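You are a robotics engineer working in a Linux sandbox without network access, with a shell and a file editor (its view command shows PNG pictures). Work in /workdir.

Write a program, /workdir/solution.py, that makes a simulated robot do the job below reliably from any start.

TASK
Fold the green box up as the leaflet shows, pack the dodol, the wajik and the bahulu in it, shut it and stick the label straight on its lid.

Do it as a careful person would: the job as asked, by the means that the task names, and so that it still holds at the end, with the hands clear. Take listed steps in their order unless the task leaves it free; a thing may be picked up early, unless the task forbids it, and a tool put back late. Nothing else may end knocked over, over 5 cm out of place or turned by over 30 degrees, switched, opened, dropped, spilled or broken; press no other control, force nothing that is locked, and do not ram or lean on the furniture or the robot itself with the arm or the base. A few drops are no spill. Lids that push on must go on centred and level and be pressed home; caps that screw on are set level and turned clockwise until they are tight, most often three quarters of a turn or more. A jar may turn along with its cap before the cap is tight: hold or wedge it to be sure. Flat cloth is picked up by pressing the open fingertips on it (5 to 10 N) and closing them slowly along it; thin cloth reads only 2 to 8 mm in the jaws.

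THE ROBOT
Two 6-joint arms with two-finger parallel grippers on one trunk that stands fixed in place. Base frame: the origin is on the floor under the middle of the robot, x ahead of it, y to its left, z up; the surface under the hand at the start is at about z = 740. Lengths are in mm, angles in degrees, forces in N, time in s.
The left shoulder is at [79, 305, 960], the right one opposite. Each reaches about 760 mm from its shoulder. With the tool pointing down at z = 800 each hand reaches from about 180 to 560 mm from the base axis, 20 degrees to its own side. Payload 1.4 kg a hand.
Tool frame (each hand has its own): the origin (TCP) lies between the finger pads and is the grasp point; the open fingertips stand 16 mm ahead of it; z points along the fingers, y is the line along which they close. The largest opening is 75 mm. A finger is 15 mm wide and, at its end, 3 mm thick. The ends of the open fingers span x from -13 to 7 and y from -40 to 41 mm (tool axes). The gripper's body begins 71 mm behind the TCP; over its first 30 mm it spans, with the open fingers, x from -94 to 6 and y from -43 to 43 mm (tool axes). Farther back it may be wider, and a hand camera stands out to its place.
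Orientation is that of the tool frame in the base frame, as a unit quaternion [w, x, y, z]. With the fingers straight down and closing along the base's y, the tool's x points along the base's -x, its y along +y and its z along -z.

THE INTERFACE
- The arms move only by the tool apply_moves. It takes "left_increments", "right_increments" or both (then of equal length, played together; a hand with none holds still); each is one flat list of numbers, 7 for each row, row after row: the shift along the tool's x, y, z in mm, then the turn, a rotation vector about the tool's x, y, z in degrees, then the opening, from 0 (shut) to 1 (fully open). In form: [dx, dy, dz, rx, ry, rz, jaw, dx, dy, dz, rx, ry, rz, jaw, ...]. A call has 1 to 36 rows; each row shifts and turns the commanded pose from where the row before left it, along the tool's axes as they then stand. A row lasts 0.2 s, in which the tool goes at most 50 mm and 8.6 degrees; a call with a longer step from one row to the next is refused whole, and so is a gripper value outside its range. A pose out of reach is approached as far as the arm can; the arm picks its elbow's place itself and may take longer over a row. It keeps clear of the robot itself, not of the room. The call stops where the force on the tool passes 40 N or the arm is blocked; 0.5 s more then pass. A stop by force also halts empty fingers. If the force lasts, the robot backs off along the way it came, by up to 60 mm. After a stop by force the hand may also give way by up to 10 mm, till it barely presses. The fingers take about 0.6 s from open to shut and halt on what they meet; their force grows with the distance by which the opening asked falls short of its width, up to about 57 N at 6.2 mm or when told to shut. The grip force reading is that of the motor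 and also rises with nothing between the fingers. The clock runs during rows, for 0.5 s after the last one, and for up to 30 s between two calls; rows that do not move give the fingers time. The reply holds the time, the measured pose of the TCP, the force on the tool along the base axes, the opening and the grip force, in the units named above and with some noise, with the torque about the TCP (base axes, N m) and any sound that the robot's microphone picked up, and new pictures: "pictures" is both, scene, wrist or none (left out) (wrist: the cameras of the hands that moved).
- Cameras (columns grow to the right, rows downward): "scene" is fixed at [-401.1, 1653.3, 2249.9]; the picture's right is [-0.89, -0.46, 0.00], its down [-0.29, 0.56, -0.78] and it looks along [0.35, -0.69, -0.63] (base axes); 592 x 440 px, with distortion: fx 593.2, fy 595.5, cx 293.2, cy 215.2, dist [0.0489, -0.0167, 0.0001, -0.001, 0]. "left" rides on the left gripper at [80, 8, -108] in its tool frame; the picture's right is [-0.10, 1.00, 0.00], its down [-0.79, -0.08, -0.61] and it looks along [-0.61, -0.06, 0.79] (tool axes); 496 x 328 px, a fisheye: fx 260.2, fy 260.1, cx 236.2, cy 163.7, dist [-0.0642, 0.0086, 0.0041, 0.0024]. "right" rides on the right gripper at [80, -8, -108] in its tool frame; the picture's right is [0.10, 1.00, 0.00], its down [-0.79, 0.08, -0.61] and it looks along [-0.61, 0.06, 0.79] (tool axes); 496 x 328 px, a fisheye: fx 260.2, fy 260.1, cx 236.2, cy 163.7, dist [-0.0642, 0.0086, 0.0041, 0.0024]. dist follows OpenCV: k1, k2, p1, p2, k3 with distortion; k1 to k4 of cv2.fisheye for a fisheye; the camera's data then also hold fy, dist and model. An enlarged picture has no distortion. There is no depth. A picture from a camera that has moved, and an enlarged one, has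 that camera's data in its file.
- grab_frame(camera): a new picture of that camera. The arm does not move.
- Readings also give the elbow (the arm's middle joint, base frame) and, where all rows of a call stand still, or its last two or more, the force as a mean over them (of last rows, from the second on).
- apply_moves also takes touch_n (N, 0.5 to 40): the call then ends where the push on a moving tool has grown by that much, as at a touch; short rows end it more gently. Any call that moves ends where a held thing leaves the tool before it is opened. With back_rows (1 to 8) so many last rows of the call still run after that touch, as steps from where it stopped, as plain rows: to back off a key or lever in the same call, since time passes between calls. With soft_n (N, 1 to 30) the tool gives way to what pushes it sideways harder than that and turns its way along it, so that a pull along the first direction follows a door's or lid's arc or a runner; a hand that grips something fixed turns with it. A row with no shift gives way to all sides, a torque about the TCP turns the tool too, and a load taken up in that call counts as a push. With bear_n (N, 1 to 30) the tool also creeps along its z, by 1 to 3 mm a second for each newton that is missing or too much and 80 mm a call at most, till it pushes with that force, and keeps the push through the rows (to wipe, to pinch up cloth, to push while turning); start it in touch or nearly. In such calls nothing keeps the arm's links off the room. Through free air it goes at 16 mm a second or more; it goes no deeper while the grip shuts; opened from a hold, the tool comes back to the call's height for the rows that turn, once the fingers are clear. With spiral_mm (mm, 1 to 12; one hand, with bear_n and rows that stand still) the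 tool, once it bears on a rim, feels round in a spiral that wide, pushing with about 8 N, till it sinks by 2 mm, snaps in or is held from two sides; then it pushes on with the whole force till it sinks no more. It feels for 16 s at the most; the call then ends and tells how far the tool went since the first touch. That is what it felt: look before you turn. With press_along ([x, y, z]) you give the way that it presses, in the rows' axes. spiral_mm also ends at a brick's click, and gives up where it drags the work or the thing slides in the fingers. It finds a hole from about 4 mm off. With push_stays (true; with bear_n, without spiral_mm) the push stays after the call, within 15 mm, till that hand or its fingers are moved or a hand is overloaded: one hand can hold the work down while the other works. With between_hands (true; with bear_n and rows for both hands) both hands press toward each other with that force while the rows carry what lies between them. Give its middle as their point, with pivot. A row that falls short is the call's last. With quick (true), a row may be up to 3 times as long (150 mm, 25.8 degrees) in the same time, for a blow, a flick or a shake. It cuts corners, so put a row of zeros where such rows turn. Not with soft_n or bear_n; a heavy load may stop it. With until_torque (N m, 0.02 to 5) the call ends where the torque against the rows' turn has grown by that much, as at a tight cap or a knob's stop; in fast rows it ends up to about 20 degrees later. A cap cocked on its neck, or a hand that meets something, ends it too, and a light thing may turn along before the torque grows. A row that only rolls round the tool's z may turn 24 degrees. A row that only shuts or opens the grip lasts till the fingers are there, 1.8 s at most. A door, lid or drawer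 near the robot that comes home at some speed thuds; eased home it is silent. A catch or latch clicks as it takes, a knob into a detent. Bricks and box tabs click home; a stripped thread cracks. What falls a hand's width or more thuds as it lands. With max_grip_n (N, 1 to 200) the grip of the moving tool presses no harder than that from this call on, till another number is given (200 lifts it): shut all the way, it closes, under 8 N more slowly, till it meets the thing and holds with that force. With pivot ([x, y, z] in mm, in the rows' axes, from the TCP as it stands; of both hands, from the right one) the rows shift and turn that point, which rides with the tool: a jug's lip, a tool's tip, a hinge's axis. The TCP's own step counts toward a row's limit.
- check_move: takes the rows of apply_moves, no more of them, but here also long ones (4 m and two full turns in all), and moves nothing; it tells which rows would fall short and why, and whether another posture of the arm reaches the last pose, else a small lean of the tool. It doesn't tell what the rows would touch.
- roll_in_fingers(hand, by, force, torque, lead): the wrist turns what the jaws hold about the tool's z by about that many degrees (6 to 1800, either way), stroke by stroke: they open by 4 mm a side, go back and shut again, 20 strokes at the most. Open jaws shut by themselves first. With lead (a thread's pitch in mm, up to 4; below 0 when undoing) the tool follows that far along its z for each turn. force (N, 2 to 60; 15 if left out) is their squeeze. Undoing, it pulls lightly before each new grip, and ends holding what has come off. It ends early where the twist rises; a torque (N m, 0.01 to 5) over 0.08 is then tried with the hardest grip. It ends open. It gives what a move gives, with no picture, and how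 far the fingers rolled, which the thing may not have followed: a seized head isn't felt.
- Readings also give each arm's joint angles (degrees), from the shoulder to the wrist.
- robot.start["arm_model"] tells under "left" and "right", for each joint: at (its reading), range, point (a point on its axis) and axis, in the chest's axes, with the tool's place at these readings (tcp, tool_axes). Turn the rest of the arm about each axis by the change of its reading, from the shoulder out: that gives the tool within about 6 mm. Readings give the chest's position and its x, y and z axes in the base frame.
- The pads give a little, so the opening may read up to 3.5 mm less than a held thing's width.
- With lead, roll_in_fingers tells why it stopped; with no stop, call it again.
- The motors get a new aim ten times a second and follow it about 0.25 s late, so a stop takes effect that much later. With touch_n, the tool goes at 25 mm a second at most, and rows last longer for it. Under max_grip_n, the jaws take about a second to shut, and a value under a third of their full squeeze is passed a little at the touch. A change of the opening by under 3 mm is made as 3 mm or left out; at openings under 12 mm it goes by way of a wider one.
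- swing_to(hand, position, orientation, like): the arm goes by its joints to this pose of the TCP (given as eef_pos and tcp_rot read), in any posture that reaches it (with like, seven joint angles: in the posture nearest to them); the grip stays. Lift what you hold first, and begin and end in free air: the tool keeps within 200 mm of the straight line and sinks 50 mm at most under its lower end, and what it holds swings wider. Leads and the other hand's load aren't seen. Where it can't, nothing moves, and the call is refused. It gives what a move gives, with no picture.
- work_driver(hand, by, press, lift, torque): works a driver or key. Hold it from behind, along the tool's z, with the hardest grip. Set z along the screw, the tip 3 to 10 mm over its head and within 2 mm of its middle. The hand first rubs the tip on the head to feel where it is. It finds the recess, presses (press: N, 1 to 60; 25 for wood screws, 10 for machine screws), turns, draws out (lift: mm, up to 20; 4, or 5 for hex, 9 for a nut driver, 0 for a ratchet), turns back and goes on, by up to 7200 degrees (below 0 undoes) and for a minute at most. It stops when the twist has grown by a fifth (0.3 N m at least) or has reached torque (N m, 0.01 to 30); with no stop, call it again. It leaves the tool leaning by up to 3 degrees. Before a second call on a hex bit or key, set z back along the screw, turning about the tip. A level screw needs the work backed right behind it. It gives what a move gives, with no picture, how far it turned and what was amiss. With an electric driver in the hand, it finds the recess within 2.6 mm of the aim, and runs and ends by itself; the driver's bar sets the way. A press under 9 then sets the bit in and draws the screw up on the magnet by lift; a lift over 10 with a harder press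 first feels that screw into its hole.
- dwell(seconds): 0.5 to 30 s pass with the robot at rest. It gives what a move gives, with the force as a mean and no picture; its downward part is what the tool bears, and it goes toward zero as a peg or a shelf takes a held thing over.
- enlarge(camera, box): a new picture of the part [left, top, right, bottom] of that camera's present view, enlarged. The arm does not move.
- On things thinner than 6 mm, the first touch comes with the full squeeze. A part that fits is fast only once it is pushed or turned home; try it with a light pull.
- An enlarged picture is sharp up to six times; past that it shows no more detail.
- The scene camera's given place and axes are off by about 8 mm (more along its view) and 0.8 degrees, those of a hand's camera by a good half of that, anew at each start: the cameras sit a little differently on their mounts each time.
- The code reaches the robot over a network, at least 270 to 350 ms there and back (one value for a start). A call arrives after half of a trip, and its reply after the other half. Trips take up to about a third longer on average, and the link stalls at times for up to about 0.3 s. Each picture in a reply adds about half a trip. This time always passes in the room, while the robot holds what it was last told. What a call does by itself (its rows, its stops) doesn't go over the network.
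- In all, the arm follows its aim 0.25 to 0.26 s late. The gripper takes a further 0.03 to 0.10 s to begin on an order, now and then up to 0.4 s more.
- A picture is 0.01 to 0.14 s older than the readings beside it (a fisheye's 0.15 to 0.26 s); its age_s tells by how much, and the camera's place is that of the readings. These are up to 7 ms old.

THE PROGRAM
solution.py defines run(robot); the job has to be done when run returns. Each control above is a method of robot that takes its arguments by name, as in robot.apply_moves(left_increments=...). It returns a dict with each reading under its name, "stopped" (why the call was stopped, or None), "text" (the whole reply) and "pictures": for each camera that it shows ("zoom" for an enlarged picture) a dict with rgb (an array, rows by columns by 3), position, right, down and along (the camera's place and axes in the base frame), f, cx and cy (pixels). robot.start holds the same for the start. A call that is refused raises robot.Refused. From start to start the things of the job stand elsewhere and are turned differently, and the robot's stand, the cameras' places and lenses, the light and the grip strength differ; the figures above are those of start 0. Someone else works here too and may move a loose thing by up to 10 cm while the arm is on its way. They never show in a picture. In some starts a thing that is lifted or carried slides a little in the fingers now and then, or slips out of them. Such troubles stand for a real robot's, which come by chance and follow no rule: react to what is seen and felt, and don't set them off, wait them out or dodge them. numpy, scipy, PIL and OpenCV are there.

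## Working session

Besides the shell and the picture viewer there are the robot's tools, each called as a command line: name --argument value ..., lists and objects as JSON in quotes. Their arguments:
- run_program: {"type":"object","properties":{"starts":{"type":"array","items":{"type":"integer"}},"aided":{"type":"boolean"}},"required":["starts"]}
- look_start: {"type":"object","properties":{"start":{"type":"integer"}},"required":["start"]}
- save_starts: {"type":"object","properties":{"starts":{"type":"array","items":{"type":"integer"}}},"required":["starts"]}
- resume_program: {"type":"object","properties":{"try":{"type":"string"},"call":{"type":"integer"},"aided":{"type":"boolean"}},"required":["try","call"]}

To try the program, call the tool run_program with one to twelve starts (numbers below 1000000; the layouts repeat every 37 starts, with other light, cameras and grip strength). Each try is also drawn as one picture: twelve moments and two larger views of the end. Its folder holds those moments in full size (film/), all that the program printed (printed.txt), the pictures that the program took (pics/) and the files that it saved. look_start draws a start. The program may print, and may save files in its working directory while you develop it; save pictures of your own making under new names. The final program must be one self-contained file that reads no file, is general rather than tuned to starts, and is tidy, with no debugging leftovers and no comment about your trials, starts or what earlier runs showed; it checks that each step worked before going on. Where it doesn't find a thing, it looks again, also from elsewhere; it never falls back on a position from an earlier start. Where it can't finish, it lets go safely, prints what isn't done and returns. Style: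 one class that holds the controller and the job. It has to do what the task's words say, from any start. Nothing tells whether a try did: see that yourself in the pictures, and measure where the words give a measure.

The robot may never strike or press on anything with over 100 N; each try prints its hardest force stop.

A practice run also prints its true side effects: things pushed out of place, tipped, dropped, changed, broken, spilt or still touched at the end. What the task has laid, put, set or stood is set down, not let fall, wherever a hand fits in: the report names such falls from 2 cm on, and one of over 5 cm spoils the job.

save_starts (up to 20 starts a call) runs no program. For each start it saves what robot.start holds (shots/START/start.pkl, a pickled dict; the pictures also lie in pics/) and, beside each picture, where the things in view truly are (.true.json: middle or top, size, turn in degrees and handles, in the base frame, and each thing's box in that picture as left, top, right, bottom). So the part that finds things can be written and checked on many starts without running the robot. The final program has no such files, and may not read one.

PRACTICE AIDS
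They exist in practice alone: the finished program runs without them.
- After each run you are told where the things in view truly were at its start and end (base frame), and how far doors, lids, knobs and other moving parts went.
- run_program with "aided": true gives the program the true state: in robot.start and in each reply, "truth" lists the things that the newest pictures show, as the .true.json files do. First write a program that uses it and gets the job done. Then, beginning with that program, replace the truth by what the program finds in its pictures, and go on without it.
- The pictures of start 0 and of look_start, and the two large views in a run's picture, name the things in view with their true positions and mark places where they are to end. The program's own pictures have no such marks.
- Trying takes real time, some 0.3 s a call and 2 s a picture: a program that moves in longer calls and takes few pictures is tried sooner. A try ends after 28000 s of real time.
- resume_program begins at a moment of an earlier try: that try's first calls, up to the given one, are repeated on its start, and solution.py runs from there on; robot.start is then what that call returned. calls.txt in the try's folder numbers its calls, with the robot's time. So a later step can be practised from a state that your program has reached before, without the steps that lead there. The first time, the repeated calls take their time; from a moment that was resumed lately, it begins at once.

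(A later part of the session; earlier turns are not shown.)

```bash
cd /workdir; python3 - <<'E'
from ed import edit
edit('50_pack.py', ("lifts = np.c_[0 * slopes, free * (1 - cos(angle)) - back + jaw / 2 * sin(slopes),", "lifts = np.c_[0 * slopes, LABEL_DRAG + free * (1 - cos(angle)) - back + jaw / 2 * sin(slopes),"))
edit('01_const.py', ("# How far from the label's middle the fingertips are when they hold it, and the lid's middle and top when it is shut.\nLABEL_GRIP, LID = 23.0,", "# How far from the label's middle the fingertips hold it and how far it follows them as they leave; the middle of the shut lid's top.\nLABEL_GRIP, LABEL_DRAG, LID = 23.0, 3.0,"))
E
sed -i 's/^STOP_DUMMY//' dry.py; time timeout 560 ./dr.sh "[2,4,8,9,14,15,17,19,23,3,12,16]" dodol - | cut -c1-300; cat src/25_things.py
```

```text
2 [ 368. -205.  -57.] edge 241 | 9 steps 1 slides 307s cpu 24 |  putdodol putwajik makeroom putbahulu >398,-61,-45 shutlid laylabel presslabelon done
3 [425. -61.  50.] edge 260 | 13 steps 4 slides 351s cpu 41 |  >426,32,122 >389,27,139 putdodol putwajik makeroom putbahulu !is >386,48,-125 >426,22,-120 shutlid laylabel presslabelon done
4 [ 366.  -59. -118.] edge 184 | 13 steps 4 slides 382s cpu 51 |  putdodol putwajik putwajik makeroom putbahulu >342,23,-71 >348,-53,-41 >383,-76,-44 >416,-103,-46 shutlid laylabel presslabelon done
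8 [ 349.  -46. -103.] edge 193 | 9 steps 1 slides 285s cpu 16 |  putdodol putwajik makeroom putbahulu >415,-8,-72 shutlid laylabel presslabelon done
9 [311.  24. -86.] edge 144 | 10 steps 1 slides 298s cpu 23 |  putdodol putwajik makeroom putbahulu !is >358,41,-26 shutlid laylabel presslabelon done
12 [389.  88.  53.] edge 260 | 17 steps 0 slides 308s cpu 67 |  putdodol putdodol putwajik makeroom putbahulu putbahulu !is ... not done: the lid is not shut
14 [ 283.  -23. -118.] edge 164 | 17 steps 1 slides 280s cpu 41 |  >417,8,107 putdodol putwajik makeroom putbahulu putbahulu !is ... not done: the lid is not shut
15 [514.  98. 135.] edge 260 | 16 steps 0 slides 254s cpu 61 |  putdodol putdodol putwajik makeroom putbahulu !is ... not done: the lid is not shut
16 [541.  69. 121.] edge 260 | 13 steps 12 slides 220s cpu 42 |  >434,58,84 >424,47,83 >449,39,84 >450,25,83 >464,23,86 >451,46,89 >451,50,99 >490,71,98 >475,71,97 >475,49,96 >475,52,103 >468,43,96 not done: the dodol is not packed
17 [524.  63.  72.] edge 250 | 13 steps 3 slides 333s cpu 38 |  putdodol putwajik makeroom putbahulu !is !is >398,44,-29 >421,-14,-61 >418,-18,-67 shutlid laylabel presslabelon done
19 [ 343.  121. -106.] edge 223 | 11 steps 3 slides 306s cpu 32 |  putdodol putwajik makeroom putbahulu >395,14,-37 >382,30,-28 >358,-8,-28 shutlid laylabel presslabelon done
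23 [368.  42. -87.] edge 260 | 15 steps 4 slides 384s cpu 62 |  putdodol putdodol putwajik makeroom putbahulu !is !is >386,21,-34 >354,47,-73 >376,91,-58 >375,75,-65 shutlid laylabel presslabelon done

    # ---------------------------------------------------------------- seeing the other things

    def footprints(self, view, mask):
        """For each whole blob of a mask, the rectangle (pose, sides) on which it stands if it is as high as a sweet."""
        eye, whole = self.eye(view), cv2.erode(view.free, np.ones((5, 5), np.uint8), borderValue=0)
        for blob in cv2.findContours(mask, cv2.RETR_EXTERNAL, cv2.CHAIN_APPROX_NONE)[0]:
            ways = rays(view.camera, blob[:, 0]) @ eye[:3, :3].T
            if len(blob) < 50 or ways[:, 2].max() > -0.12 or whole[blob[:, 0, 1], blob[:, 0, 0]].mean() < 0.95:
                continue
            area, cut = cv2.intersectConvexConvex(*(
                cv2.convexHull(np.float32(eye[:2, 3] + ways[:, :2] / ways[:, 2:] * (TABLE + z - eye[2, 3]))) for z in (0, SWEET[2])))
            if area > 500:
                middle, sides, yaw = cv2.minAreaRect(cut)
                yield planar(*middle, yaw + 90 * (sides[0] > sides[1])), np.sort(sides)

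    def wrappers(self, view):
        """For each sweet, the pixels that have the colour of its wrapper."""
        red, green, blue = np.moveaxis(view.rgb / self.arms[view.hand].white, -1, 0)
        warm, hue = (red - blue > 0.26 * red + 0.02) & (red > green), (green - blue) / np.maximum(red - blue, 1e-3)
        return {name: warm & (hue > low) & (hue < high) for name, (low, high) in SWEETS.items()}

    def notice(self, view):
        """Notes the sweets that a view shows whole. Returns their poses."""
        found = {}
        for name, mask in self.wrappers(view).items():
            mask = cv2.morphologyEx(np.uint8(mask) * view.free, cv2.MORPH_OPEN, np.ones((2, 2), np.uint8))
            options = []
            for place, sides in self.footprints(view, cv2.morphologyEx(mask, cv2.MORPH_CLOSE, np.ones((7, 7), np.uint8))):
                far = norm(place[:3, 3] - self.eye(view)[:3, 3])
                off = abs(sides - SWEET[:2]).max() / (4.2 + 0.012 * far + 15 * self.in_tray(place))
                if off < 1 and far < 700 and self.table_edge < place[0, 3] < self.table_edge + 620:
                    options.append((off, far, place))
            if options:
                _, far, found[name] = min(options, key=lambda option: option[0])
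                old_far, old = self.things.get(name, (999, np.eye(4)))
                if far < max(old_far, 330) or norm(old[:3, 3] - found[name][:3, 3]) > 0.04 * far:
                    self.note(name, found[name], far)
        return found

    def spot_label(self, view, middle, reach, on_lid=False):
        """The pose of the light label within reach of a point: on the dark lid, or standing out from the dark feeder."""
        red, eye = view.rgb[..., 0] / np.percentile(view.rgb[..., 0], 90), self.eye(view)
        light = np.where(view.free & (on_lid | (view.green < 0.2 * view.light + 3)), red, np.nan)

        def shades(places, points):
            frames = inv(eye) @ planar(*places.T, middle[2])
            return sample(light, project(view.camera, carry(frames, np.c_[points, 0 * points[:, 0]])))

        def share(hits, values):
            return hits.sum(1) / (hits.shape[1] - 0.5 * np.isnan(values).sum(1))

        def match(places):
            paper, ground = shades(places, np.transpose(choices((-21, 0, 21), (-5, 10, 22, 33)))), shades(places, dark)
            around = shades(places, beyond)
            hidden = (carry(inv(planar(*places.T)), eye[:3, 3])[:, :2] - (0, 44)) @ np.sign(np.fix((beyond - (0, 44)) / 70)).T > 50
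            around = np.where(hidden | on_lid, np.nan, around)
            return share(paper > 0.6, paper) * share(ground < 0.55, ground) ** 2 * (1 - (around < 0.45).sum(1) / 6).clip(0)

        dark = np.transpose(choices((-46, -40, 40, 46), (2, 22, 44)))
        dark = np.vstack([dark, -dark] if on_lid else [dark, np.transpose(choices((-44, -15, 15, 44), (52, 70, 86)))])
        beyond = np.array([(x, y) for x in (-76, 76) for y in (5, 30, 58, 85)] + [(x, y) for x in (-44, -14, 14, 44) for y in (-56, 118)])
        places = np.stack(choices(*(np.arange(-reach, reach, 10.0) + v for v in middle[:2]), [0]), -1)
        places = places[(places[:, 0] > self.table_edge + 40) & (norm(places[:, :2] - eye[:2, 3]) < 1.8 * (eye[2, 3] - middle[2]))]
        ring = np.c_[cos(np.arange(0, 360, 30)), sin(np.arange(0, 360, 30))]
        places = places[((shades(places, 20 * ring) > 0.6).sum(1) > 6) & ((shades(places, 56 * ring) < 0.55).sum(1) > 3)]
        if not len(places):
            return None
        places = (places[:, None] + np.outer(np.arange(0, 360, 15), Z)).reshape(-1, 3)
        places = places[np.argsort(-match(places))[:8]]
        rim = np.array([(1, -1), (1, 1), (-1, 1), (-1, -1), (1, -1)]) * LABEL / 2
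        points, ways = dotted(rim if on_lid else np.maximum(rim[:4], (-99, -6)), 5)
        for size in (6, 4, 3, 2, 1, 0.6, 0.4):
            places = np.vstack([places, np.repeat(places, 60, 0) + self.random.normal(0, size, (60 * len(places), 3))])
            inner, outer = (shades(places, points + ways[:, ::-1] * (d, -d)) for d in (-min(size, 1) - 0.6, size + 0.8))
            places = places[np.argsort(-np.nan_to_num(inner - outer).mean(1) - match(places) * min(size / 2, 1))[:8]]
        return planar(*places[0], middle[2]) if match(places[:1])[0] > 0.75 else None

    def seek_label(self):
        """Finds the label on its feeder and looks at it from close by."""
        for attempt in range(20):
            place = self.things.get("label", (0, None))[1]
            if place is not None and attempt % 5 < 4:
                view = self.view_of("right", place, np.r_[LABEL + 30, 0], (190, 260))
            else:
                place = planar(self.table_edge + self.random.uniform(150, 380), self.random.uniform(-480, -200), 0)
                view = self.view_of("right", place, np.array([200, 200, 0]), (340, 430))
            if view and self.note_label(view) < 300 and norm(six(inv(place) @ self.things["label"][1]) * (3, 3, 3, 1, 1, 1)) < 9:
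                return
        raise Snag("the label can't be found")

    def note_label(self, view):
        """Notes the label and its feeder if a view shows them. Returns how far from the camera they are."""
        place = self.spot_label(view, (self.table_edge + 300, -350, TABLE + FEEDER[2]), 330)
        if place is None:
            return 999
        self.note("label", place)
        self.note("feeder", place @ shift(0, 40, -FEEDER[2]))
        return norm(place[:3, 3] - self.eye(view)[:3, 3])

    def in_tray(self, place):
        return self.angles["left outer"] > 60 and (abs(carry(inv(self.box), place[:3, 3])[:2]) < (80, 40)).all()

    def note(self, name, place, far=999):
        """Keeps a thing's pose, and from how far it was seen. A sweet may be in the box; with no pose it is in the hand."""
        for known in (self.things, self.obstacles, self.packed):
            known.pop(name, None)
        if place is None:
            return
        if name in SWEETS and self.in_tray(place):
            self.packed[name] = shift(0, 0, 2 * HALF_CARD) @ inv(self.box) @ place
        else:
            self.things[name] = far, place
            self.obstacles[name] = block(place, {"feeder": FEEDER + 4, "label": np.r_[LABEL, 1]}.get(name, SWEET))

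    def view_of(self, h, place, size, far):
        """Takes a hand's camera to where it sees a block whole, as nearly from above as it can."""
        goals, ways = self.vantages(h, place[:3, 3], far, 1500, 42, 0.38)
        corners = carry(inv(self.box) @ place, np.transpose(choices((-0.6, 0, 0.6), (-0.6, 0, 0.6), (0, 1))) * size)
        eyes = goals @ self.arms[h].mount
        ways += 400 * (1 - unit(eyes[:, :3, 3] - place[:3, 3])[:, 2]) + self.random.uniform(0, 40, len(ways))
        near, poses = np.argsort(ways)[:70], list(self.folded().values())
        unseen = np.array([1 - self.in_sight(h, goals[k], corners, poses).mean() for k in near])
        for k in near[np.argsort(ways[near] + 1500 * unseen)[:4]]:
            with suppress(Snag):
                self.reach(h, goals[k], OPEN)
                return self.shoot(h)
        return None

    def view_inside(self):
        """A view of the inside of the tray. The box's place is taken anew from it."""
        view = self.view_of("left", self.box @ shift(0, 0, 21), np.array([130, 76, 0]), (215, 290))
        if view and self.look("left", view):
            view.found = self.notice(view)
        return view

    def seek(self, name):
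        """Looks at a sweet from close by. If it isn't there, looks in the box and all over the table."""
        spots = [(x, y) for y in (320, 120, 480, -100) for x in (self.table_edge + 130, self.table_edge + 340)]
        for attempt in range(24):
            if name in self.things and attempt % 3 < 2:
                place = self.things[name][1]
                view = self.view_of("left" if place[1, 3] > -60 else "right", place, SWEET, (210, 290))
            elif self.angles["left outer"] > 60 and attempt % 6 in (0, 2):
                view = self.view_inside()
            else:
                spots.append(spots.pop(0))
                view = self.view_of("left", planar(*spots[-1], 0), np.array([200, 200, 0]), (340, 430))
            if view and name in view.found and norm(self.eye(view)[:3, 3] - view.found[name][:3, 3]) < 380:
                return self.note(name, view.found[name], 300)
        raise Snag(f"the {name} can't be found")

    def find_table_edge(self, views):
        """The x of the table's near edge: where most views show the plain top ending, on the way to the robot."""
        floor = carry(self.box, np.c_[self.panels["floor"].outline, np.zeros(4)])
        xs, votes = np.arange(min(floor[:, 0].min(), 330) + 50, 90, -2), 0
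        for view in views:
            eye = self.eye(view)
            past_plate = (xs + np.outer((PLATE[0][2] - TABLE, PLATE[1][2] - TABLE), eye[0, 3] - xs) / (eye[2, 3] - TABLE)).min(0)
            local = carry(inv(eye), np.stack(np.meshgrid(xs, np.arange(-400.0, 400, 8), [TABLE]), -1)[:, :, 0])
            pixels = project(view.camera, local).astype(np.float32)
            rgb, free = (cv2.remap(image, pixels[..., 0], pixels[..., 1], cv2.INTER_LINEAR)
                         for image in (view.rgb / self.arms[view.hand].white, view.free))
            free = (free > 0) & (unit(local)[..., 2] > 0.55) & (past_plate > PLATE[1][0] + 18)
            steps = norm(cv2.blur(rgb[:, 3:] - rgb[:, :-3], (1, 3)))
            plain = (free & (rgb.min(-1) > np.maximum(0.8 * rgb.max(-1), 0.4)))[:, :-3] & (steps < 0.07)
            run = np.lib.stride_tricks.sliding_window_view(plain[:, :-4], 10, 1).all(-1)
            coloured = rgb.min(-1) < 0.65 * rgb.max(-1) - 0.03
            votes = votes + (run & (steps[:, 12:-1] > 0.12) & (free & ~coloured)[:, 16:]).sum(0)
        votes = np.convolve(votes, np.ones(5), "same")
        return xs[13 + votes.argmax()] if votes.max() > 40 else xs[0] - 50
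real	4m20.310s
user	8m7.319s
sys	0m8.264s
```

```bash
cd /workdir; python3 - <<'E'
from ed import edit
edit('40_fold.py',
("""        if not 0.8 < self.width(job.hand) < 6:""", """        if not 0.8 < self.width(job.hand) < 6 + 7 * ("outer" in job.step.title):"""),
("""                    steps[-1].after = self.flap_at(name, self.set_by(self.flap_angle(name), angle, 8))
        return steps
""", """                    steps[-1].after = self.flap_at(name, self.set_by(self.flap_angle(name), angle, 8))
        return steps + [self.wall_handle(side) for side in HANDS if self.flap_angle(side + " inner") > 170 and self.angles["lid"] < 0]

    def wall_handle(self, side):
        y, flip, lean = choices((0, 24, -24), (1, -1), (0, 17, -17, 32, -32))
        x = Y * flip[:, None]
        goals = pose(aimed(-Z * cos(lean[:, None]) + x * sin(lean[:, None]), x), np.c_[0 * y - 95 * SIDE[side], y, 0 * y + 42])
        return self.step(f"slide by {side} outer", self.slide, abs(lean) / 5 + abs(y) / 12, self.side_wall(side),
                         above=[to(shift(0, 0, 48) @ goals, jaw=36)],
                         pinch=[to(goals), to(jaw=0, rows=3), to(force=-PINCH_PRESS * Z, rows=2)],
                         leave=[to(force=0 * Z), to(jaw=34, rows=2), to(shift(0, 0, 55) @ goals)])

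    def side_wall(self, side):
        return [name for name in self.panels if side in name and "wing" not in name]
"""),
("""(name, outer, side + " top", f"{side} front ear", f"{side} back ear"), True,""", """self.side_wall(side), True,"""))
edit('60_work.py', ('self.shut_lid, 10)', 'self.shut_lid, 20)'))
E
cat > t8.py <<'E'
import sys; sys.argv=['x']; exec(open('dry.py').read().split("if __name__")[0])
P=__import__('builtins').print
for n in range(27):
  p=load(n)
  for k in ('feeder','label'): pass
  P(n,[(k[0],p.things[k][1][:2,3].round().astype(int).tolist(),int(heading(p.things[k][1])),len(p.takes(k)),len(p.takes(k,True))) for k in SWEETS if len(p.takes(k))<3])
E
time python3 t8.py | grep -v '\[\]$'
```

```text
10 [('b', [213, 289], -162, 1, 16)]
11 [('d', [607, 324], 45, 1, 10)]
12 [('d', [639, 388], -169, 0, 9), ('b', [635, 276], -15, 0, 16)]
15 [('d', [667, 267], 68, 1, 5)]
16 [('d', [671, 373], 31, 0, 0)]
18 [('w', [715, 310], 29, 0, 0)]
22 [('d', [567, 133], -10, 0, 68)]
23 [('d', [667, 267], -64, 1, 5)]
26 [('d', [734, 312], -8, 0, 0)]
real	0m5.260s
user	0m4.768s
sys	0m0.314s
```

```bash
cd /workdir; python3 - <<'E'
from ed import edit
edit('30_plan.py',
('''    def begin(self, job):
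        """Brings a hand to its step, with a last look at the box from where it is done."""
        h, planned, angles = job.hand, self.box, dict(self.angles)
        self.reach(h, planned @ job.step.goals[job.index, 0], job.step.jaws[job.index, 0], job.body)
''', '''    def approach(self, job):
        job.place, job.slip, job.holding = self.box, np.eye(4), False
        self.reach(job.hand, self.box @ job.step.goals[job.index, 0], job.step.jaws[job.index, 0], job.body)

    def begin(self, job):
        """Brings a hand to its step, with a last look at the box from where it is done."""
        h, planned, angles = job.hand, self.box, dict(self.angles)
        self.approach(job)
'''),
("        self.touched, job.slip, job.holding = True, np.eye(4), False\n", "        self.touched = True\n"))
edit('50_pack.py',
('''    def takes(self, name, askew=False):''', '''    def takes(self, name, askew=False, moved=np.eye(4)):'''),
('''inv(self.box) @ self.things[name][1] @ np.vstack([turns''', '''inv(self.box) @ self.things[name][1] @ moved @ np.vstack([turns'''),
('''        planned, job.slip, job.holding = self.things[name][1], np.eye(4), False
        self.reach(h, self.box @ job.step.goals[job.index, 0], job.step.jaws[job.index, 0], job.body)
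''', '''        planned = self.things[name][1]
        self.approach(job)
'''),
('''        job.place, job.slip, job.holding = self.box, np.eye(4), False
        self.reach(h, self.box @ job.step.goals[job.index, 0], job.step.jaws[job.index, 0], job.body)
''', '''        self.approach(job)
'''),
('''    def check_grip(self, h, name):''', '''    def nudge_step(self, name, side, end):
        """Shut fingers push one end of a sweet from one side, so that it turns to where it is easier to take."""
        place, (turns, tilts) = inv(self.box) @ self.things[name][1], uprights((18, 34, 46))
        moves = swing(-17 * end * Y, Z, side * end * np.array([-20, 0, 15, 30, 45, 60, 45]))
        goals = pose(turns, carry(place @ moves, (28 * side, 29 * end, 8))[:, None])
        ease = min(len(self.takes(name, moved=moves[-2])), 8) + min(len(self.takes(name, True, moves[-2])), 8)
        step = self.step("turn the " + name, self.nudge, tilts / 5 - 3 * ease, (name,), above=[to(shift(0, 0, 50) @ goals[0], jaw=0)],
                         near=[to(goals[0], step=12)], push=[to(goal, step=8) for goal in goals[1:]], leave=[to(shift(0, 0, 50) @ goals[-1])])
        for h in HANDS:
            step.gaps[h][self.gap(self.hand_balls(h, goals[0], 0), {name: block(place, SWEET)}) < 5] = -1
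        return step

    def nudge(self, job):
        self.approach(job)
        self.play(job, "near", max_grip_n=200)
        self.settle(job.hand)
        self.play(job, "push")
        self.play(job, "leave")

    def check_grip(self, h, name):'''),
('''            if not takes:
                self.obstacles[name] = block(self.things[name][1], np.array([170, 170, 200]))
                step = self.spread_step(0)
                return self.advance([(0, step)], move=True)
''', '''            if len(takes) < 4:
                nudges = [self.arrange(self.nudge_step(name, side, end), self.box) for side in (1, -1) for end in (1, -1)]
                if any(nudges):
                    return self.nudge(min(filter(None, nudges), key=lambda job: job.cost))
            if not takes:
                self.obstacles[name] = block(self.things[name][1], np.array([170, 170, 200]))
                return self.advance([(0, self.spread_step(0))], move=True)
'''))
E
python3 - <<'E'
s=open('/workdir/dry.py').read()
s=s.replace("    def recover(s, e):","""    def nudge(s, job):
        Packer.nudge(s, job); k=job.step.title.split()[-1]; pl=s.things[k][1]; g=carry(inv(pl)@s.box, job.step.phases['push'][0]['goal'][job.index,:3,3]); side,end=np.sign(g[:2])
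        s.note(k, pl@swing(-17*end*Y, Z, side*end*60.)); s.log.append('nudge')
    def recover(s, e):""")
open('/workdir/dry.py','w').write(s)
E
time timeout 560 ./dr.sh "[12,14,15,16,18,26,11,22]" dodol - | cut -c1-300
```

```text
11 [ 369.  140. -171.] edge 160 | 13 steps 11 slides 231s cpu 179 |  nudge >401,125,-116 >433,127,-113 >428,111,-115 >434,112,-108 >444,102,-98 >441,96,-90 >440,92,-98 >447,91,-108 >443,96,-100 >449,76,-91 >431,85,-92 not done: the dodol is not packed
12 [389.  88.  53.] edge 260 | 25 steps 3 slides 483s cpu 112 |  putdodol putdodol putwajik makeroom putbahulu putbahulu !is ... >419,25,-39 >384,49,-25 >423,1,-68 shutlid laylabel presslabelon done
14 [ 283.  -23. -118.] edge 164 | 27 steps 1 slides 332s cpu 85 |  >417,29,115 putdodol putwajik makeroom putbahulu putbahulu !is ... not done: the lid is not shut
15 [514.  98. 135.] edge 260 | 11 steps 1 slides 351s cpu 25 |  nudge putdodol putdodol putwajik makeroom putbahulu >399,17,-29 shutlid laylabel presslabelon done
16 [541.  69. 121.] edge 260 | 13 steps 8 slides 222s cpu 164 |  nudge ... >434,58,84 >412,66,94 >413,52,86 >412,53,77 >410,45,84 >402,19,92 >406,1,88 >404,-30,88 not done: the dodol is not packed
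18 [440. -18. -63.] edge 260 | 14 steps 12 slides 314s cpu 182 |  putdodol >415,43,-130 >410,44,-137 >417,50,-145 >422,54,-137 >427,39,-135 >431,51,-143 >433,51,-135 >426,77,-144 >426,86,-136 >430,91,-129 >428,65,-136 >436,67,-130 not done: the wajik is not packed
22 [305. -53. -88.] edge 224 | 27 steps 1 slides 333s cpu 87 |  putdodol >360,-10,110 putdodol putwajik makeroom putbahulu !is ... not done: the lid is not shut
26 [441.  28. -94.] edge 260 | 13 steps 12 slides 228s cpu 177 |  >397,35,-112 >392,10,-112 >386,34,-110 >402,47,-114 >378,56,-114 >377,43,-105 >376,48,-115 >382,47,-122 >387,30,-124 >415,26,-125 >413,1,-127 >422,-19,-128 not done: the dodol is not packed
real	9m0.048s
user	16m0.799s
sys	0m44.958s
```

```bash
cd /workdir; python3 mont.py v/a.png 2 0.9 shots/26/pics/000_scene.png shots/18/pics/000_scene.png shots/16/pics/000_scene.png shots/11/pics/000_scene.png; cat > t8.py <<'E'
import sys; sys.argv=['x']; exec(open('dry.py').read().split("if __name__")[0])
P=__import__('builtins').print
for n in (14,22):
  p=again(n,'lid'); P(n,p.box[:2,3],heading(p.box),{k:(v[1][:2,3]) for k,v in p.things.items()})
  for s in p.handles(): P(s.title,(s.gaps['left']>0).sum(),[len(p.variants(s,h,p.box,0,30)) for h in HANDS])
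  t=time.time(); places,far,before=p.slide_map(); P(len(places),np.isfinite(far).sum(),time.time()-t)
  steps, needs = [p.shut_step(tilt) for tilt in (14, 4)], [p.lay_step(p.peels())]
  k=np.random.permutation(np.flatnonzero(np.isfinite(far)))[:400]
  a=p.prospects(steps[1],places[k]); b=p.prospects(needs[0],places[k]); P((a>4).sum(),(b>4).sum(),((a>4)&(b>4)).sum(),time.time()-t)
  P([(np.r_[places[i][:2,3],heading(places[i])].round().astype(int).tolist(),int(far[i]),bool(p.arrange(steps[1],places[i],5)),bool(p.arrange(needs[0],places[i],8))) for i in k[(a>4)&(b>4)][:14]])
E
time python3 t8.py
```

```text
14 [422.  26.] 111.6604052897527 {'label': array([ 302., -341.]), 'feeder': array([ 338., -367.])}
slide by front 22 [8, 0]
slide by left outer 8 [0, 1]
slide by right outer 8 [5, 0]
6140 6140 0.39484071731567383
328 32 32 1.3055171966552734
[([459, -113, -144], 289, False, False), ([399, -73, -120], 310, False, False), ([279, 27, -128], 344, False, False), ([280, -173, -176], 341, False, False), ([419, -173, -136], 320, False, False), ([359, 7, -120], 291, True, False), ([380, 164, -16], 337, False, False), ([340, 124, -16], 331, False, False), ([319, -33, -120], 324, False, False), ([300, 124, -8], 332, False, False), ([480, -173, -152], 308, False, False), ([280, 24, -16], 386, False, False), ([339, -53, -120], 321, False, False), ([319, -13, -136], 285, True, False)]
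22 [352. -12.] 111.01965467711143 {'label': array([ 579., -324.]), 'feeder': array([ 614., -351.])}
slide by front 22 [9, 19]
slide by left outer 8 [0, 4]
slide by right outer 8 [5, 2]
5954 5954 0.2913806438446045
278 23 21 1.0953476428985596
[([429, -51, -129], 300, False, False), ([349, 9, -129], 271, True, False), ([369, -91, -129], 288, True, False), ([370, -171, -145], 295, False, False), ([350, -111, -137], 294, False, False), ([350, 86, -17], 340, False, False), ([389, -111, -129], 305, False, False), ([350, -91, -137], 285, False, False), ([490, -171, -145], 356, False, False), ([430, -111, -137], 305, False, False), ([409, 9, -121], 299, False, False), ([390, -91, -137], 279, False, False), ([350, -71, -137], 276, False, False), ([349, -51, -121], 291, True, False)]
real	0m8.711s
user	0m8.495s
sys	0m0.213s
```

View /workdir/v/a.png

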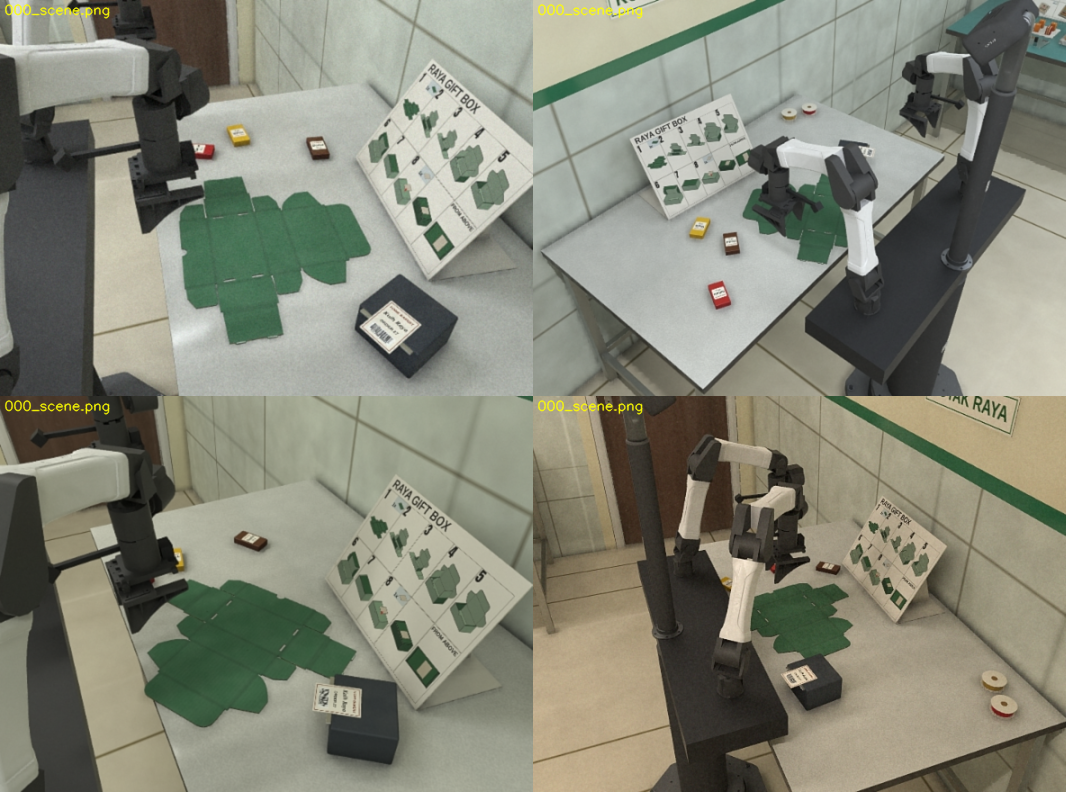

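```bash
cd /workdir; python3 - <<'E'
from ed import edit
edit('50_pack.py',
(('''        takes = self.takes(name)
        slot =''', '''        self.shift_sweet(next('''), '''        takes = self.takes(name)
        slot = planar(x, 3, 0, 2 * HALF_CARD + SWEET[2] * (room < 26))
        step = takes and self.put_step(name, slot[None], np.zeros(1), takes)
        put = step and self.arrange(step, self.box)
        if not put and len(takes) > 14:
            return self.advance([(0, step)], move=True)
        if not put:
            takes = takes or self.takes(name, askew=True)
            put = takes and self.arrange(self.put_step(name, *self.free_spots(), takes[:6]), self.box)
        if not put:
            return self.free_sweet(name)
        self.shift_sweet(next('''),
('''job.step.grips[job.index] == step.grips[put.index]), put)''', '''job.step.grips[job.index] == put.step.grips[put.index]), put)'''),
('''    def nudge(self, job):
        self.approach(job)
        self.play(job, "near", max_grip_n=200)
''', '''    def free_sweet(self, name):
        """Turns a sweet that can't be taken as it lies, or moves the box away from it."""
        jobs = [self.arrange(self.nudge_step(name, side, end), self.box) for side in (1, -1) for end in (1, -1)]
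        if any(jobs):
            return self.nudge(min(filter(None, jobs), key=lambda job: job.cost))
        self.obstacles[name] = block(self.things[name][1], np.array([170, 170, 200]))
        self.advance([(0, self.spread_step(0))], move=True)

    def nudge(self, job):
        self.approach(job)
        self.play(job, "near", max_grip_n=200)
'''),
("above=[at(slopes, 40)], near=[at(slopes, 12)],", 'above=[at(slopes, 40, angles={"lid": 90, "tuck": 90})], near=[at(slopes, 12)],'))
edit('60_work.py',
('''        back = max(self.table_edge + 460, carry(self.box, self.edges.points)[:, 0].max())
        self.obstacles["leaflet"] = (planar(back, 0, 0) @ pose(spin(Y, 20)), np.array([0, -600, 0]), np.array([200, 600, 300]))
''', '''        self.note_leaflet()
'''),
('''                self.seek(name)

''', '''                self.seek(name)
        self.note_leaflet()

    def note_leaflet(self):
        """Keeps the arms from the back of the table, where the leaflet stands, except where things are known to lie."""
        back = max(self.table_edge + 460, carry(self.box, self.edges.points)[:, 0].max())
        ys = [place[1, 3] for _, place in self.things.values() if place[0, 3] > back - 110]
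        left, right = min([y - 85 for y in ys if y > 0] + [600]), max([y + 85 for y in ys if y < 0] + [-600])
        self.obstacles["leaflet"] = (planar(back, 0, 0) @ pose(spin(Y, 20)), np.array([0, right, 0]), np.array([200, left, 300]))

'''))
s=open('/workdir/dry.py').read()
import re
s=re.sub(r"    p.obstacles\['leaflet'\]=.*\n","    p.note_leaflet()\n",s)
s=s.replace("p.skip=stage; p.log=[]; p.clock=0; return p","p.skip=stage; p.log=[]; p.clock=0; p.note_leaflet(); return p")
open('/workdir/dry.py','w').write(s)
E
grep -n "def pack" -A32 src/50_pack.py | tail -20; cat > t8.py <<'E'
import sys; sys.argv=['x']; exec(open('dry.py').read().split("if __name__")[0])
P=__import__('builtins').print
for n,k in ((11,'dodol'),(16,'dodol'),(18,'wajik'),(26,'dodol')):
  p=again(n,'dodol')
  for i in range(4):
    P(n,p.things[k][1][:2,3],int(heading(p.things[k][1])),len(p.takes(k)),len(p.takes(k,True)))
    if p.takes(k) or p.takes(k,True): break
    jobs = [p.arrange(p.nudge_step(k, side, end), p.box) for side in (1, -1) for end in (1, -1)]
    P([j and int(j.cost) for j in jobs])
    if not any(jobs): break
    p.nudge(min(filter(None, jobs), key=lambda job: job.cost))
E
time python3 t8.py
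```

```text
178-        self.seek(name)
179-        if name in self.packed:
180-            return
181-        takes = self.takes(name)
182-        slot = planar(x, 3, 0, 2 * HALF_CARD + SWEET[2] * (room < 26))
183-        step = takes and self.put_step(name, slot[None], np.zeros(1), takes)
184-        put = step and self.arrange(step, self.box)
185-        if not put and len(takes) > 14:
186-            return self.advance([(0, step)], move=True)
187-        if not put:
188-            takes = takes or self.takes(name, askew=True)
189-            put = takes and self.arrange(self.put_step(name, *self.free_spots(), takes[:6]), self.box)
190-        if not put:
191-            return self.free_sweet(name)
192-        self.shift_sweet(next(        self.shift_sweet(next(job for job in takes if job.hand == put.hand and job.step.grips[job.index] == put.step.grips[put.index]), put)
193-        self.seek(name)
194-
195-    # ---------------------------------------------------------------- shutting
196-
197-    def shut_step(self, tilt):Traceback (most recent call last):
  File "/workdir/t8.py", line 1, in <module>
    import sys; sys.argv=['x']; exec(open('dry.py').read().split("if __name__")[0])
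                                ~~~~^^^^^^^^^^^^^^^^^^^^^^^^^^^^^^^^^^^^^^^^^^^^^^^
  File "<string>", line 3, in <module>
  File "<string>", line 2118
    self.shift_sweet(next(        self.shift_sweet(next(job for job in takes if job.hand == put.hand and job.step.grips[job.index] == put.step.grips[put.index]), put)
                         ^
SyntaxError: '(' was never closed

real	0m0.082s
user	0m0.065s
sys	0m0.016s
```

```bash
cd /workdir; sed -i 's/self.shift_sweet(next(        self.shift_sweet(next(/self.shift_sweet(next(/' src/50_pack.py; time python3 t8.py
```

```text
11 [607. 324.] 45 5 62
16 [671. 373.] 31 0 0
[None, None, -26, -32]
16 [679. 388.] 90 1 1
18 [715. 310.] 29 0 0
[None, None, -22, -22]
18 [724. 325.] 89 0 0
[-23, None, -26, -22]
18 [733. 339.] 29 0 0
[None, None, -21, None]
18 [750. 339.] -30 0 0
[None, None, None, -22]
26 [734. 312.] -8 0 0
[None, None, -21, -23]
26 [750. 318.] 51 0 0
[None, None, -23, None]
26 [766. 325.] -8 0 0
[None, None, None, None]
real	2m9.847s
user	2m1.749s
sys	0m7.865s
```

```bash
cd /workdir; python3 - <<'E'
from ed import edit
edit('50_pack.py',
('''    def takes(self, name, askew=False, moved=np.eye(4)):''', '''    def takes(self, name, askew=False):'''),
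('''self.things[name][1] @ moved @ np.vstack([turns''', '''self.things[name][1] @ np.vstack([turns'''),
(('''    def nudge_step(self, name, side, end):''', '''    def nudge(self, job):'''), '''    def nudge_step(self, name, side, end):
        """Shut fingers push a sweet's long side, in the middle or at one end, to where it is easier to take."""
        place, shoulder = self.things[name][1], self.arms["left"].points[0]
        shares = np.array([0, 0.25, 0.5, 0.75, 1])
        moves = swing(-17 * end * Y, Z, 60 * side * end * shares) if end else shift(np.outer(shares, -70 * side * X))
        start, after = (carry(inv(place @ move), shoulder)[:2] for move in moves[[0, -1]])
        turns, tilts = uprights((20, 36, 50, 58))
        turns = spin(Z, np.degrees(np.arctan2(start[1], start[0]))) @ turns
        balls, radii = carry(pose(turns, 8 * Z), self.fingers[:, :3]), self.fingers[:, 3]
        out = SWEET[0] / 2 + np.where(balls[..., 2] - radii < SWEET[2], radii - side * balls[..., 0], 0).max(1)
        goals = inv(self.box) @ place @ moves[:, None] @ pose(turns, np.c_[side * out, 29 * end + 0 * out, 8 + 0 * out])
        clear = shift((inv(self.box) @ place)[:3, 0] * side * 9) @ goals[0]
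        costs = tilts / 12 + out / 8 + max(norm(after) - 560, 260 - norm(after), 0) / 2 + 8 * abs(unit(after)[0])
        step = self.step("push the " + name, self.nudge, costs, (name,), above=[to(shift(0, 0, 40) @ clear, jaw=0)], near=[to(clear, step=12)],
                         push=[to(goal, step=9) for goal in goals], leave=[to(shift(0, 0, 50) @ goals[-1])])
        step.after_push = place @ moves[-1]
        return step

    def free_sweet(self, name):
        """Pushes a sweet that can't be taken as it lies, or moves the box away from it."""
        jobs = [self.arrange(self.nudge_step(name, side, end), self.box) for side in (1, -1) for end in (1, 0, -1)]
        if any(jobs):
            return self.nudge(min(filter(None, jobs), key=lambda job: job.step.costs[job.hand][job.index]))
        self.obstacles[name] = block(self.things[name][1], np.array([170, 170, 200]))
        self.advance([(0, self.spread_step(0))], move=True)

'''),
('''        self.play(job, "push")
''', '''        self.play(job, "push")
        self.note(job.step.name, job.step.aim)
'''),
('''        step.after_push = place @ moves[-1]''', '''        step.name, step.aim = name, place @ moves[-1]'''))
s=open('/workdir/dry.py').read()
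import re
s=re.sub(r"        Packer.nudge.*\n.*\n","        Packer.nudge(s, job); s.log.append('nudge')\n",s)
open('/workdir/dry.py','w').write(s)
E
sed -n 1,75p src/10_arm.py
```

```text
    def __init__(self, robot):
        self.robot = robot
        self.reply = robot.start
        self.arms = {h: self.read_arm(h) for h in HANDS}
        self.build_blank()
        self.build_gripper()
        self.angles = dict.fromkeys(self.panels, 0.0)
        self.unsure = dict.fromkeys(list(self.panels)[1:], 0.2)
        self.box_places = []
        self.touched = True
        self.looks = []
        self.obstacles = {}
        self.things = {}
        self.packed = {}
        self.failures = {}
        self.table_edge = 0.0
        self.random = np.random.default_rng(0)
        for h in HANDS:
            self.resync(h)

    # ---------------------------------------------------------------- kinematics

    def read_arm(self, h):
        model = self.robot.start["arm_model"][h]
        used = [0, 1, 3, 4, 5, 6]
        chest = np.array(self.robot.start["chest position"]).round(-1)
        a = SimpleNamespace(at=np.array(model["at"])[used], range=np.array(model["range"])[used],
                            points=np.array(model["point"])[used] + chest,
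                            axes=unit(np.array(model["axis"])[used]))
        a.tool = pose(Rotation.from_matrix(np.transpose(model["tool_axes"])).as_matrix(),
                      model["tcp"] + chest) @ shift(0, 0, TIP)
        a.cross = np.cross(np.eye(3), a.axes[:, None])
        a.wrist = a.points[5] + a.axes[5] * dot(a.points[4] - a.points[5], a.axes[5])
        a.ahead = np.cross(a.axes[1], Z) * np.sign(dot(np.cross(a.axes[1], Z), a.points[1] - a.points[0]))
        a.mount = inv(self.read_pose(h)) @ camera_pose(self.robot.start["pictures"][h])
        a.learnt, a.mean, a.weight = ARM_MEAN.copy(), ARM_MEAN.copy(), np.diag(ARM_SPREAD ** -2.0)
        a.jaw, a.load, a.white = self.reply[h + "_grip_width"], 0, None
        return a

    def read_pose(self, h):
        w, x, y, z = self.reply[h + "_tcp_rot"]
        return pose(Rotation.from_quat([x, y, z, w]).as_matrix(), self.reply[h + "_eef_pos"]) @ shift(0, 0, TIP)

    @staticmethod
    def chain(a, q):
        """Fingertip poses, joint points and joint axes for rows of joint angles."""
        turn, place = np.broadcast_to(np.eye(3), q.shape[:-1] + (3, 3)), np.zeros(3)
        s, c = sin(q - a.at)[..., None, None], cos(q - a.at)[..., None, None]
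        points, axes = [], []
        for i, k in enumerate(a.cross):
            axes.append(turn @ a.axes[i])
            points.append(turn @ a.points[i] + place)
            turn = turn @ (np.eye(3) + s[..., i, :, :] * k + (1 - c[..., i, :, :]) * (k @ k))
            place = points[-1] - turn @ a.points[i]
        return pose(turn, place) @ a.tool, np.stack(points, -2), np.stack(axes, -2)

    def solve(self, a, goal):
        """Joint angles for fingertip poses, and how many degrees they stay within the arm's reach."""
        def signed(u, v, axis):
            return np.degrees(np.arctan2(dot(np.cross(u, v), axis), dot(u, v) - dot(u, axis) * dot(v, axis)))

        def flat(v, ahead=a.ahead):
            return dot(v, ahead) + 1j * v[..., 2]

        wrist = goal[..., :3, :3] @ carry(inv(a.tool), a.wrist) + goal[..., :3, 3]
        ahead = unit((wrist - a.points[0]) * (1, 1, 0))
        roll = goal[..., :3, :3] @ (a.tool[:3, :3].T @ a.axes[5])
        pitch = np.angle(flat(roll, ahead) / flat(a.axes[5]))
        upper, fore = flat(a.points[2] - a.points[1]), flat(a.points[3] - a.points[2])
        reach = (flat(wrist - a.points[0], ahead) - flat(a.points[1] - a.points[0])
                 - flat(a.wrist - a.points[3]) * np.exp(1j * pitch))
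        inner = (abs(reach) ** 2 - abs(upper) ** 2 - abs(fore) ** 2) / (2 * abs(upper * fore))
        elbow = -np.arccos(np.clip(inner, -1, 1)) - np.angle(fore / upper)
        shoulder = np.angle(reach / (upper + fore * np.exp(1j * elbow)))
```

```bash
cd /workdir; cat > t8.py <<'E'
import sys; sys.argv=['x']; exec(open('dry.py').read().split("if __name__")[0])
P=__import__('builtins').print
k='dodol'
for x,y,yaw in ((734,312,-8),(715,310,29),(735,312,60),(735,312,90),(213,289,0),(200,330,90)):
  p=again(26,'dodol'); p.note(k,planar(x,y,yaw)); p.table_edge=min(260,x-50); p.obstacles['leaflet'][2][1]=225; out=[]
  for i in range(4):
    t=time.time(); a=len(p.takes(k)); t1=time.time(); b=a or len(p.takes(k,True)); t2=time.time()
    out.append((p.things[k][1][:2,3].astype(int).tolist(),int(heading(p.things[k][1])),a,b))
    if b: break
    try: p.free_sweet(k)
    except Exception as e: out.append(repr(e)); break
    if p.log[-1]!='nudge': out.append(p.log); break
  P(out,round(t1-t,1),round(t2-t1,1),round(time.time()-t2,1))
E
time python3 t8.py
```

```text
[([734, 312], -8, 0, 0), ([803, 302], -8, 0, 0), ['nudge', '>397,55,-112']] 0.1 2.2 4.1
[([715, 310], 29, 0, 0), ([653, 276], 29, 0, 5)] 0.1 2.3 0.0
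[([735, 312], 59, 0, 0), ([700, 251], 59, 0, 0), ([665, 190], 59, 1, 1)] 0.1 0.0 0.0
[([735, 312], 89, 0, 0), ([735, 242], 89, 0, 0), ([743, 256], 29, 0, 0), ([760, 256], -29, 0, 0), ['nudge', 'nudge', 'nudge', '>418,55,-120']] 0.1 2.1 4.6
[([213, 289], 0, 0, 13)] 0.2 2.6 0.0
[([200, 330], 89, 5, 5)] 0.2 0.0 0.0
real	0m58.312s
user	0m56.511s
sys	0m1.640s
```

```bash
cd /workdir; cat > t8.py <<'E'
import sys; sys.argv=['x']; exec(open('dry.py').read().split("if __name__")[0])
P=__import__('builtins').print
p=again(26,'dodol'); a=p.arms['left']; P(a.points, a.range.T); p.obstacles={}
for roll in (90,-90,60,0,180):
  for tilt in (42,50,58,64,70,76):
    r=np.arange(600,820,5.); g=pose(spin(Y,-tilt)@spin(Z,roll)@spin(Y,180),np.c_[60+r,300+0*r,748+0*r])
    q,sp=p.motor_angles('left',g); room=p.room(p.body('left',q,0))
    P(roll,tilt,[r[sp>m].max(initial=0) for m in (0,2,6)],int(room[10]),q[np.argmax(r*(sp>2))],end=' | ')
  P()
E
python3 t8.py; sed -n 75,100p src/10_arm.py
```

```text
[[  60.  300.  919.]
 [  73.  315.  960.]
 [ 140.  391. 1204.]
 [ 307.  580. 1198.]
 [ 334.  611. 1125.]
 [ 308.  582. 1089.]] [[-148.  -88.    2.  -88.    2. -118.]
 [ 173.  118.  175.   88.  178.  118.]]
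90 42 [np.float64(690.0), np.float64(690.0), np.float64(685.0)] 38 [-4. 78. 43. 16. 87. 87.] | 90 50 [np.float64(715.0), np.float64(710.0), np.float64(705.0)] 25 [-4. 80. 46.  4. 87. 87.] | 90 58 [np.float64(730.0), np.float64(730.0), np.float64(725.0)] 12 [-4. 84. 44. -6. 86. 88.] | 90 64 [np.float64(740.0), np.float64(735.0), np.float64(735.0)] 2 [ -4.  86.  47. -17.  86.  88.] | 90 70 [np.float64(745.0), np.float64(740.0), np.float64(740.0)] -8 [ -4.  89.  47. -26.  86.  88.] | 90 76 [np.float64(745.0), np.float64(745.0), np.float64(740.0)] -18 [ -4.  93.  43. -33.  86.  89.] | 
-90 42 [np.float64(690.0), np.float64(690.0), np.float64(685.0)] 38 [  4.  78.  43.  16.  93. -87.] | -90 50 [np.float64(715.0), np.float64(710.0), np.float64(705.0)] 25 [  4.  80.  46.   4.  93. -87.] | -90 58 [np.float64(730.0), np.float64(730.0), np.float64(725.0)] 12 [  4.  84.  44.  -6.  94. -88.] | -90 64 [np.float64(740.0), np.float64(735.0), np.float64(735.0)] 2 [  4.  86.  47. -17.  94. -88.] | -90 70 [np.float64(745.0), np.float64(740.0), np.float64(740.0)] -8 [  4.  89.  47. -26.  94. -88.] | -90 76 [np.float64(745.0), np.float64(745.0), np.float64(740.0)] -18 [  4.  93.  43. -33.  94. -89.] | 
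60 42 [np.float64(675.0), np.float64(670.0), np.float64(670.0)] 43 [-4. 75. 47. 16. 87. 57.] | 60 50 [np.float64(700.0), np.float64(700.0), np.float64(695.0)] 31 [-4. 79. 44.  7. 87. 58.] | 60 58 [np.float64(720.0), np.float64(720.0), np.float64(715.0)] 14 [-4. 82. 45. -5. 87. 58.] | 60 64 [np.float64(735.0), np.float64(730.0), np.float64(730.0)] 0 [ -4.  83.  47. -14.  87.  58.] | 60 70 [np.float64(740.0), np.float64(740.0), np.float64(735.0)] -15 [ -4.  87.  45. -22.  86.  59.] | 60 76 [np.float64(745.0), np.float64(745.0), np.float64(740.0)] -30 [ -4.  90.  44. -31.  86.  59.] | 
0 42 [np.float64(660.0), np.float64(655.0), np.float64(655.0)] 27 [ 0. 73. 47. 18. 90. -0.] | 0 50 [np.float64(690.0), np.float64(685.0), np.float64(685.0)] 5 [ 0. 76. 46.  8. 90. -0.] | 0 58 [np.float64(715.0), np.float64(710.0), np.float64(710.0)] -16 [ 0. 79. 46. -3. 90. -0.] | 0 64 [np.float64(730.0), np.float64(725.0), np.float64(725.0)] -33 [  0.  81.  46. -12.  90.  -0.] | 0 70 [np.float64(740.0), np.float64(740.0), np.float64(735.0)] -49 [  0.  85.  43. -19.  90.  -0.] | 0 76 [np.float64(745.0), np.float64(745.0), np.float64(740.0)] -65 [  0.  87.  45. -29.  90.  -0.] | 
180 42 [np.float64(0.0), np.float64(0.0), np.float64(0.0)] 4 [  0.  56. 100. -18.  90. 180.] | 180 50 [np.float64(0.0), np.float64(0.0), np.float64(0.0)] -12 [  0.  59. 105. -34.  90. 180.] | 180 58 [np.float64(0.0), np.float64(0.0), np.float64(0.0)] -29 [  0.  63. 107. -49.  90. 180.] | 180 64 [np.float64(0.0), np.float64(0.0), np.float64(0.0)] -42 [  0.  68. 107. -59.  90. 180.] | 180 70 [np.float64(0.0), np.float64(0.0), np.float64(0.0)] -55 [  0.  73. 105. -69.  90. 180.] | 180 76 [np.float64(0.0), np.float64(0.0), np.float64(0.0)] -67 [  0.  79. 102. -77.  90. 180.] | 
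        shoulder = np.angle(reach / (upper + fore * np.exp(1j * elbow)))
        sense = a.axes[1:4] @ np.cross(a.ahead, Z)
        q = np.zeros(goal.shape[:-2] + (6,)) + a.at
        q[..., 0] += signed(a.ahead, ahead, a.axes[0])
        q[..., 1:4] += np.degrees(np.stack([shoulder, elbow, pitch - shoulder - elbow], -1)) * np.sign(sense)
        q[..., 3] = wrap(q[..., 3])
        axes = self.chain(a, q)[2]
        q[..., 4] += signed(axes[..., 5, :], roll, axes[..., 4, :])
        tool, _, axes = self.chain(a, q)
        q[..., 5] = wrap(q[..., 5] + signed(tool[..., :3, 0], goal[..., :3, 0], axes[..., 5, :]))
        spare = np.minimum(q - a.range[:, 0], a.range[:, 1] - q).min(-1)
        return q, np.minimum(np.minimum(spare, 162 - q[..., 2]), (0.89 - inner) * 150)

    def torques(self, a, q, force=None, at=None):
        """Joint torques (N m): of the arm's own weight, or of a force at a point of the hand."""
        tool, points, axes = self.chain(a, q)
        if force is not None:
            point = (tool[..., :3, :3] @ at[..., None])[..., 0] + tool[..., :3, 3]
            return dot(np.cross(point[..., None, :] - points, force[..., None, :]), axes) / 1000
        masses = ((1.2, points[..., 1:3, :].mean(-2), 1), (1.0, points[..., 2:4, :].mean(-2), 2),
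                  (0.4, points[..., 4, :], 3), (1.0, carry(tool, (-40, 0, -126)), 5))
        return sum(dot(np.cross(centre[..., None, :] - points, -9.81 * mass * Z), axes) * (np.arange(6) <= link)
                   for mass, centre, link in masses) / 1000

    @staticmethod
    def base(a, learnt):
```

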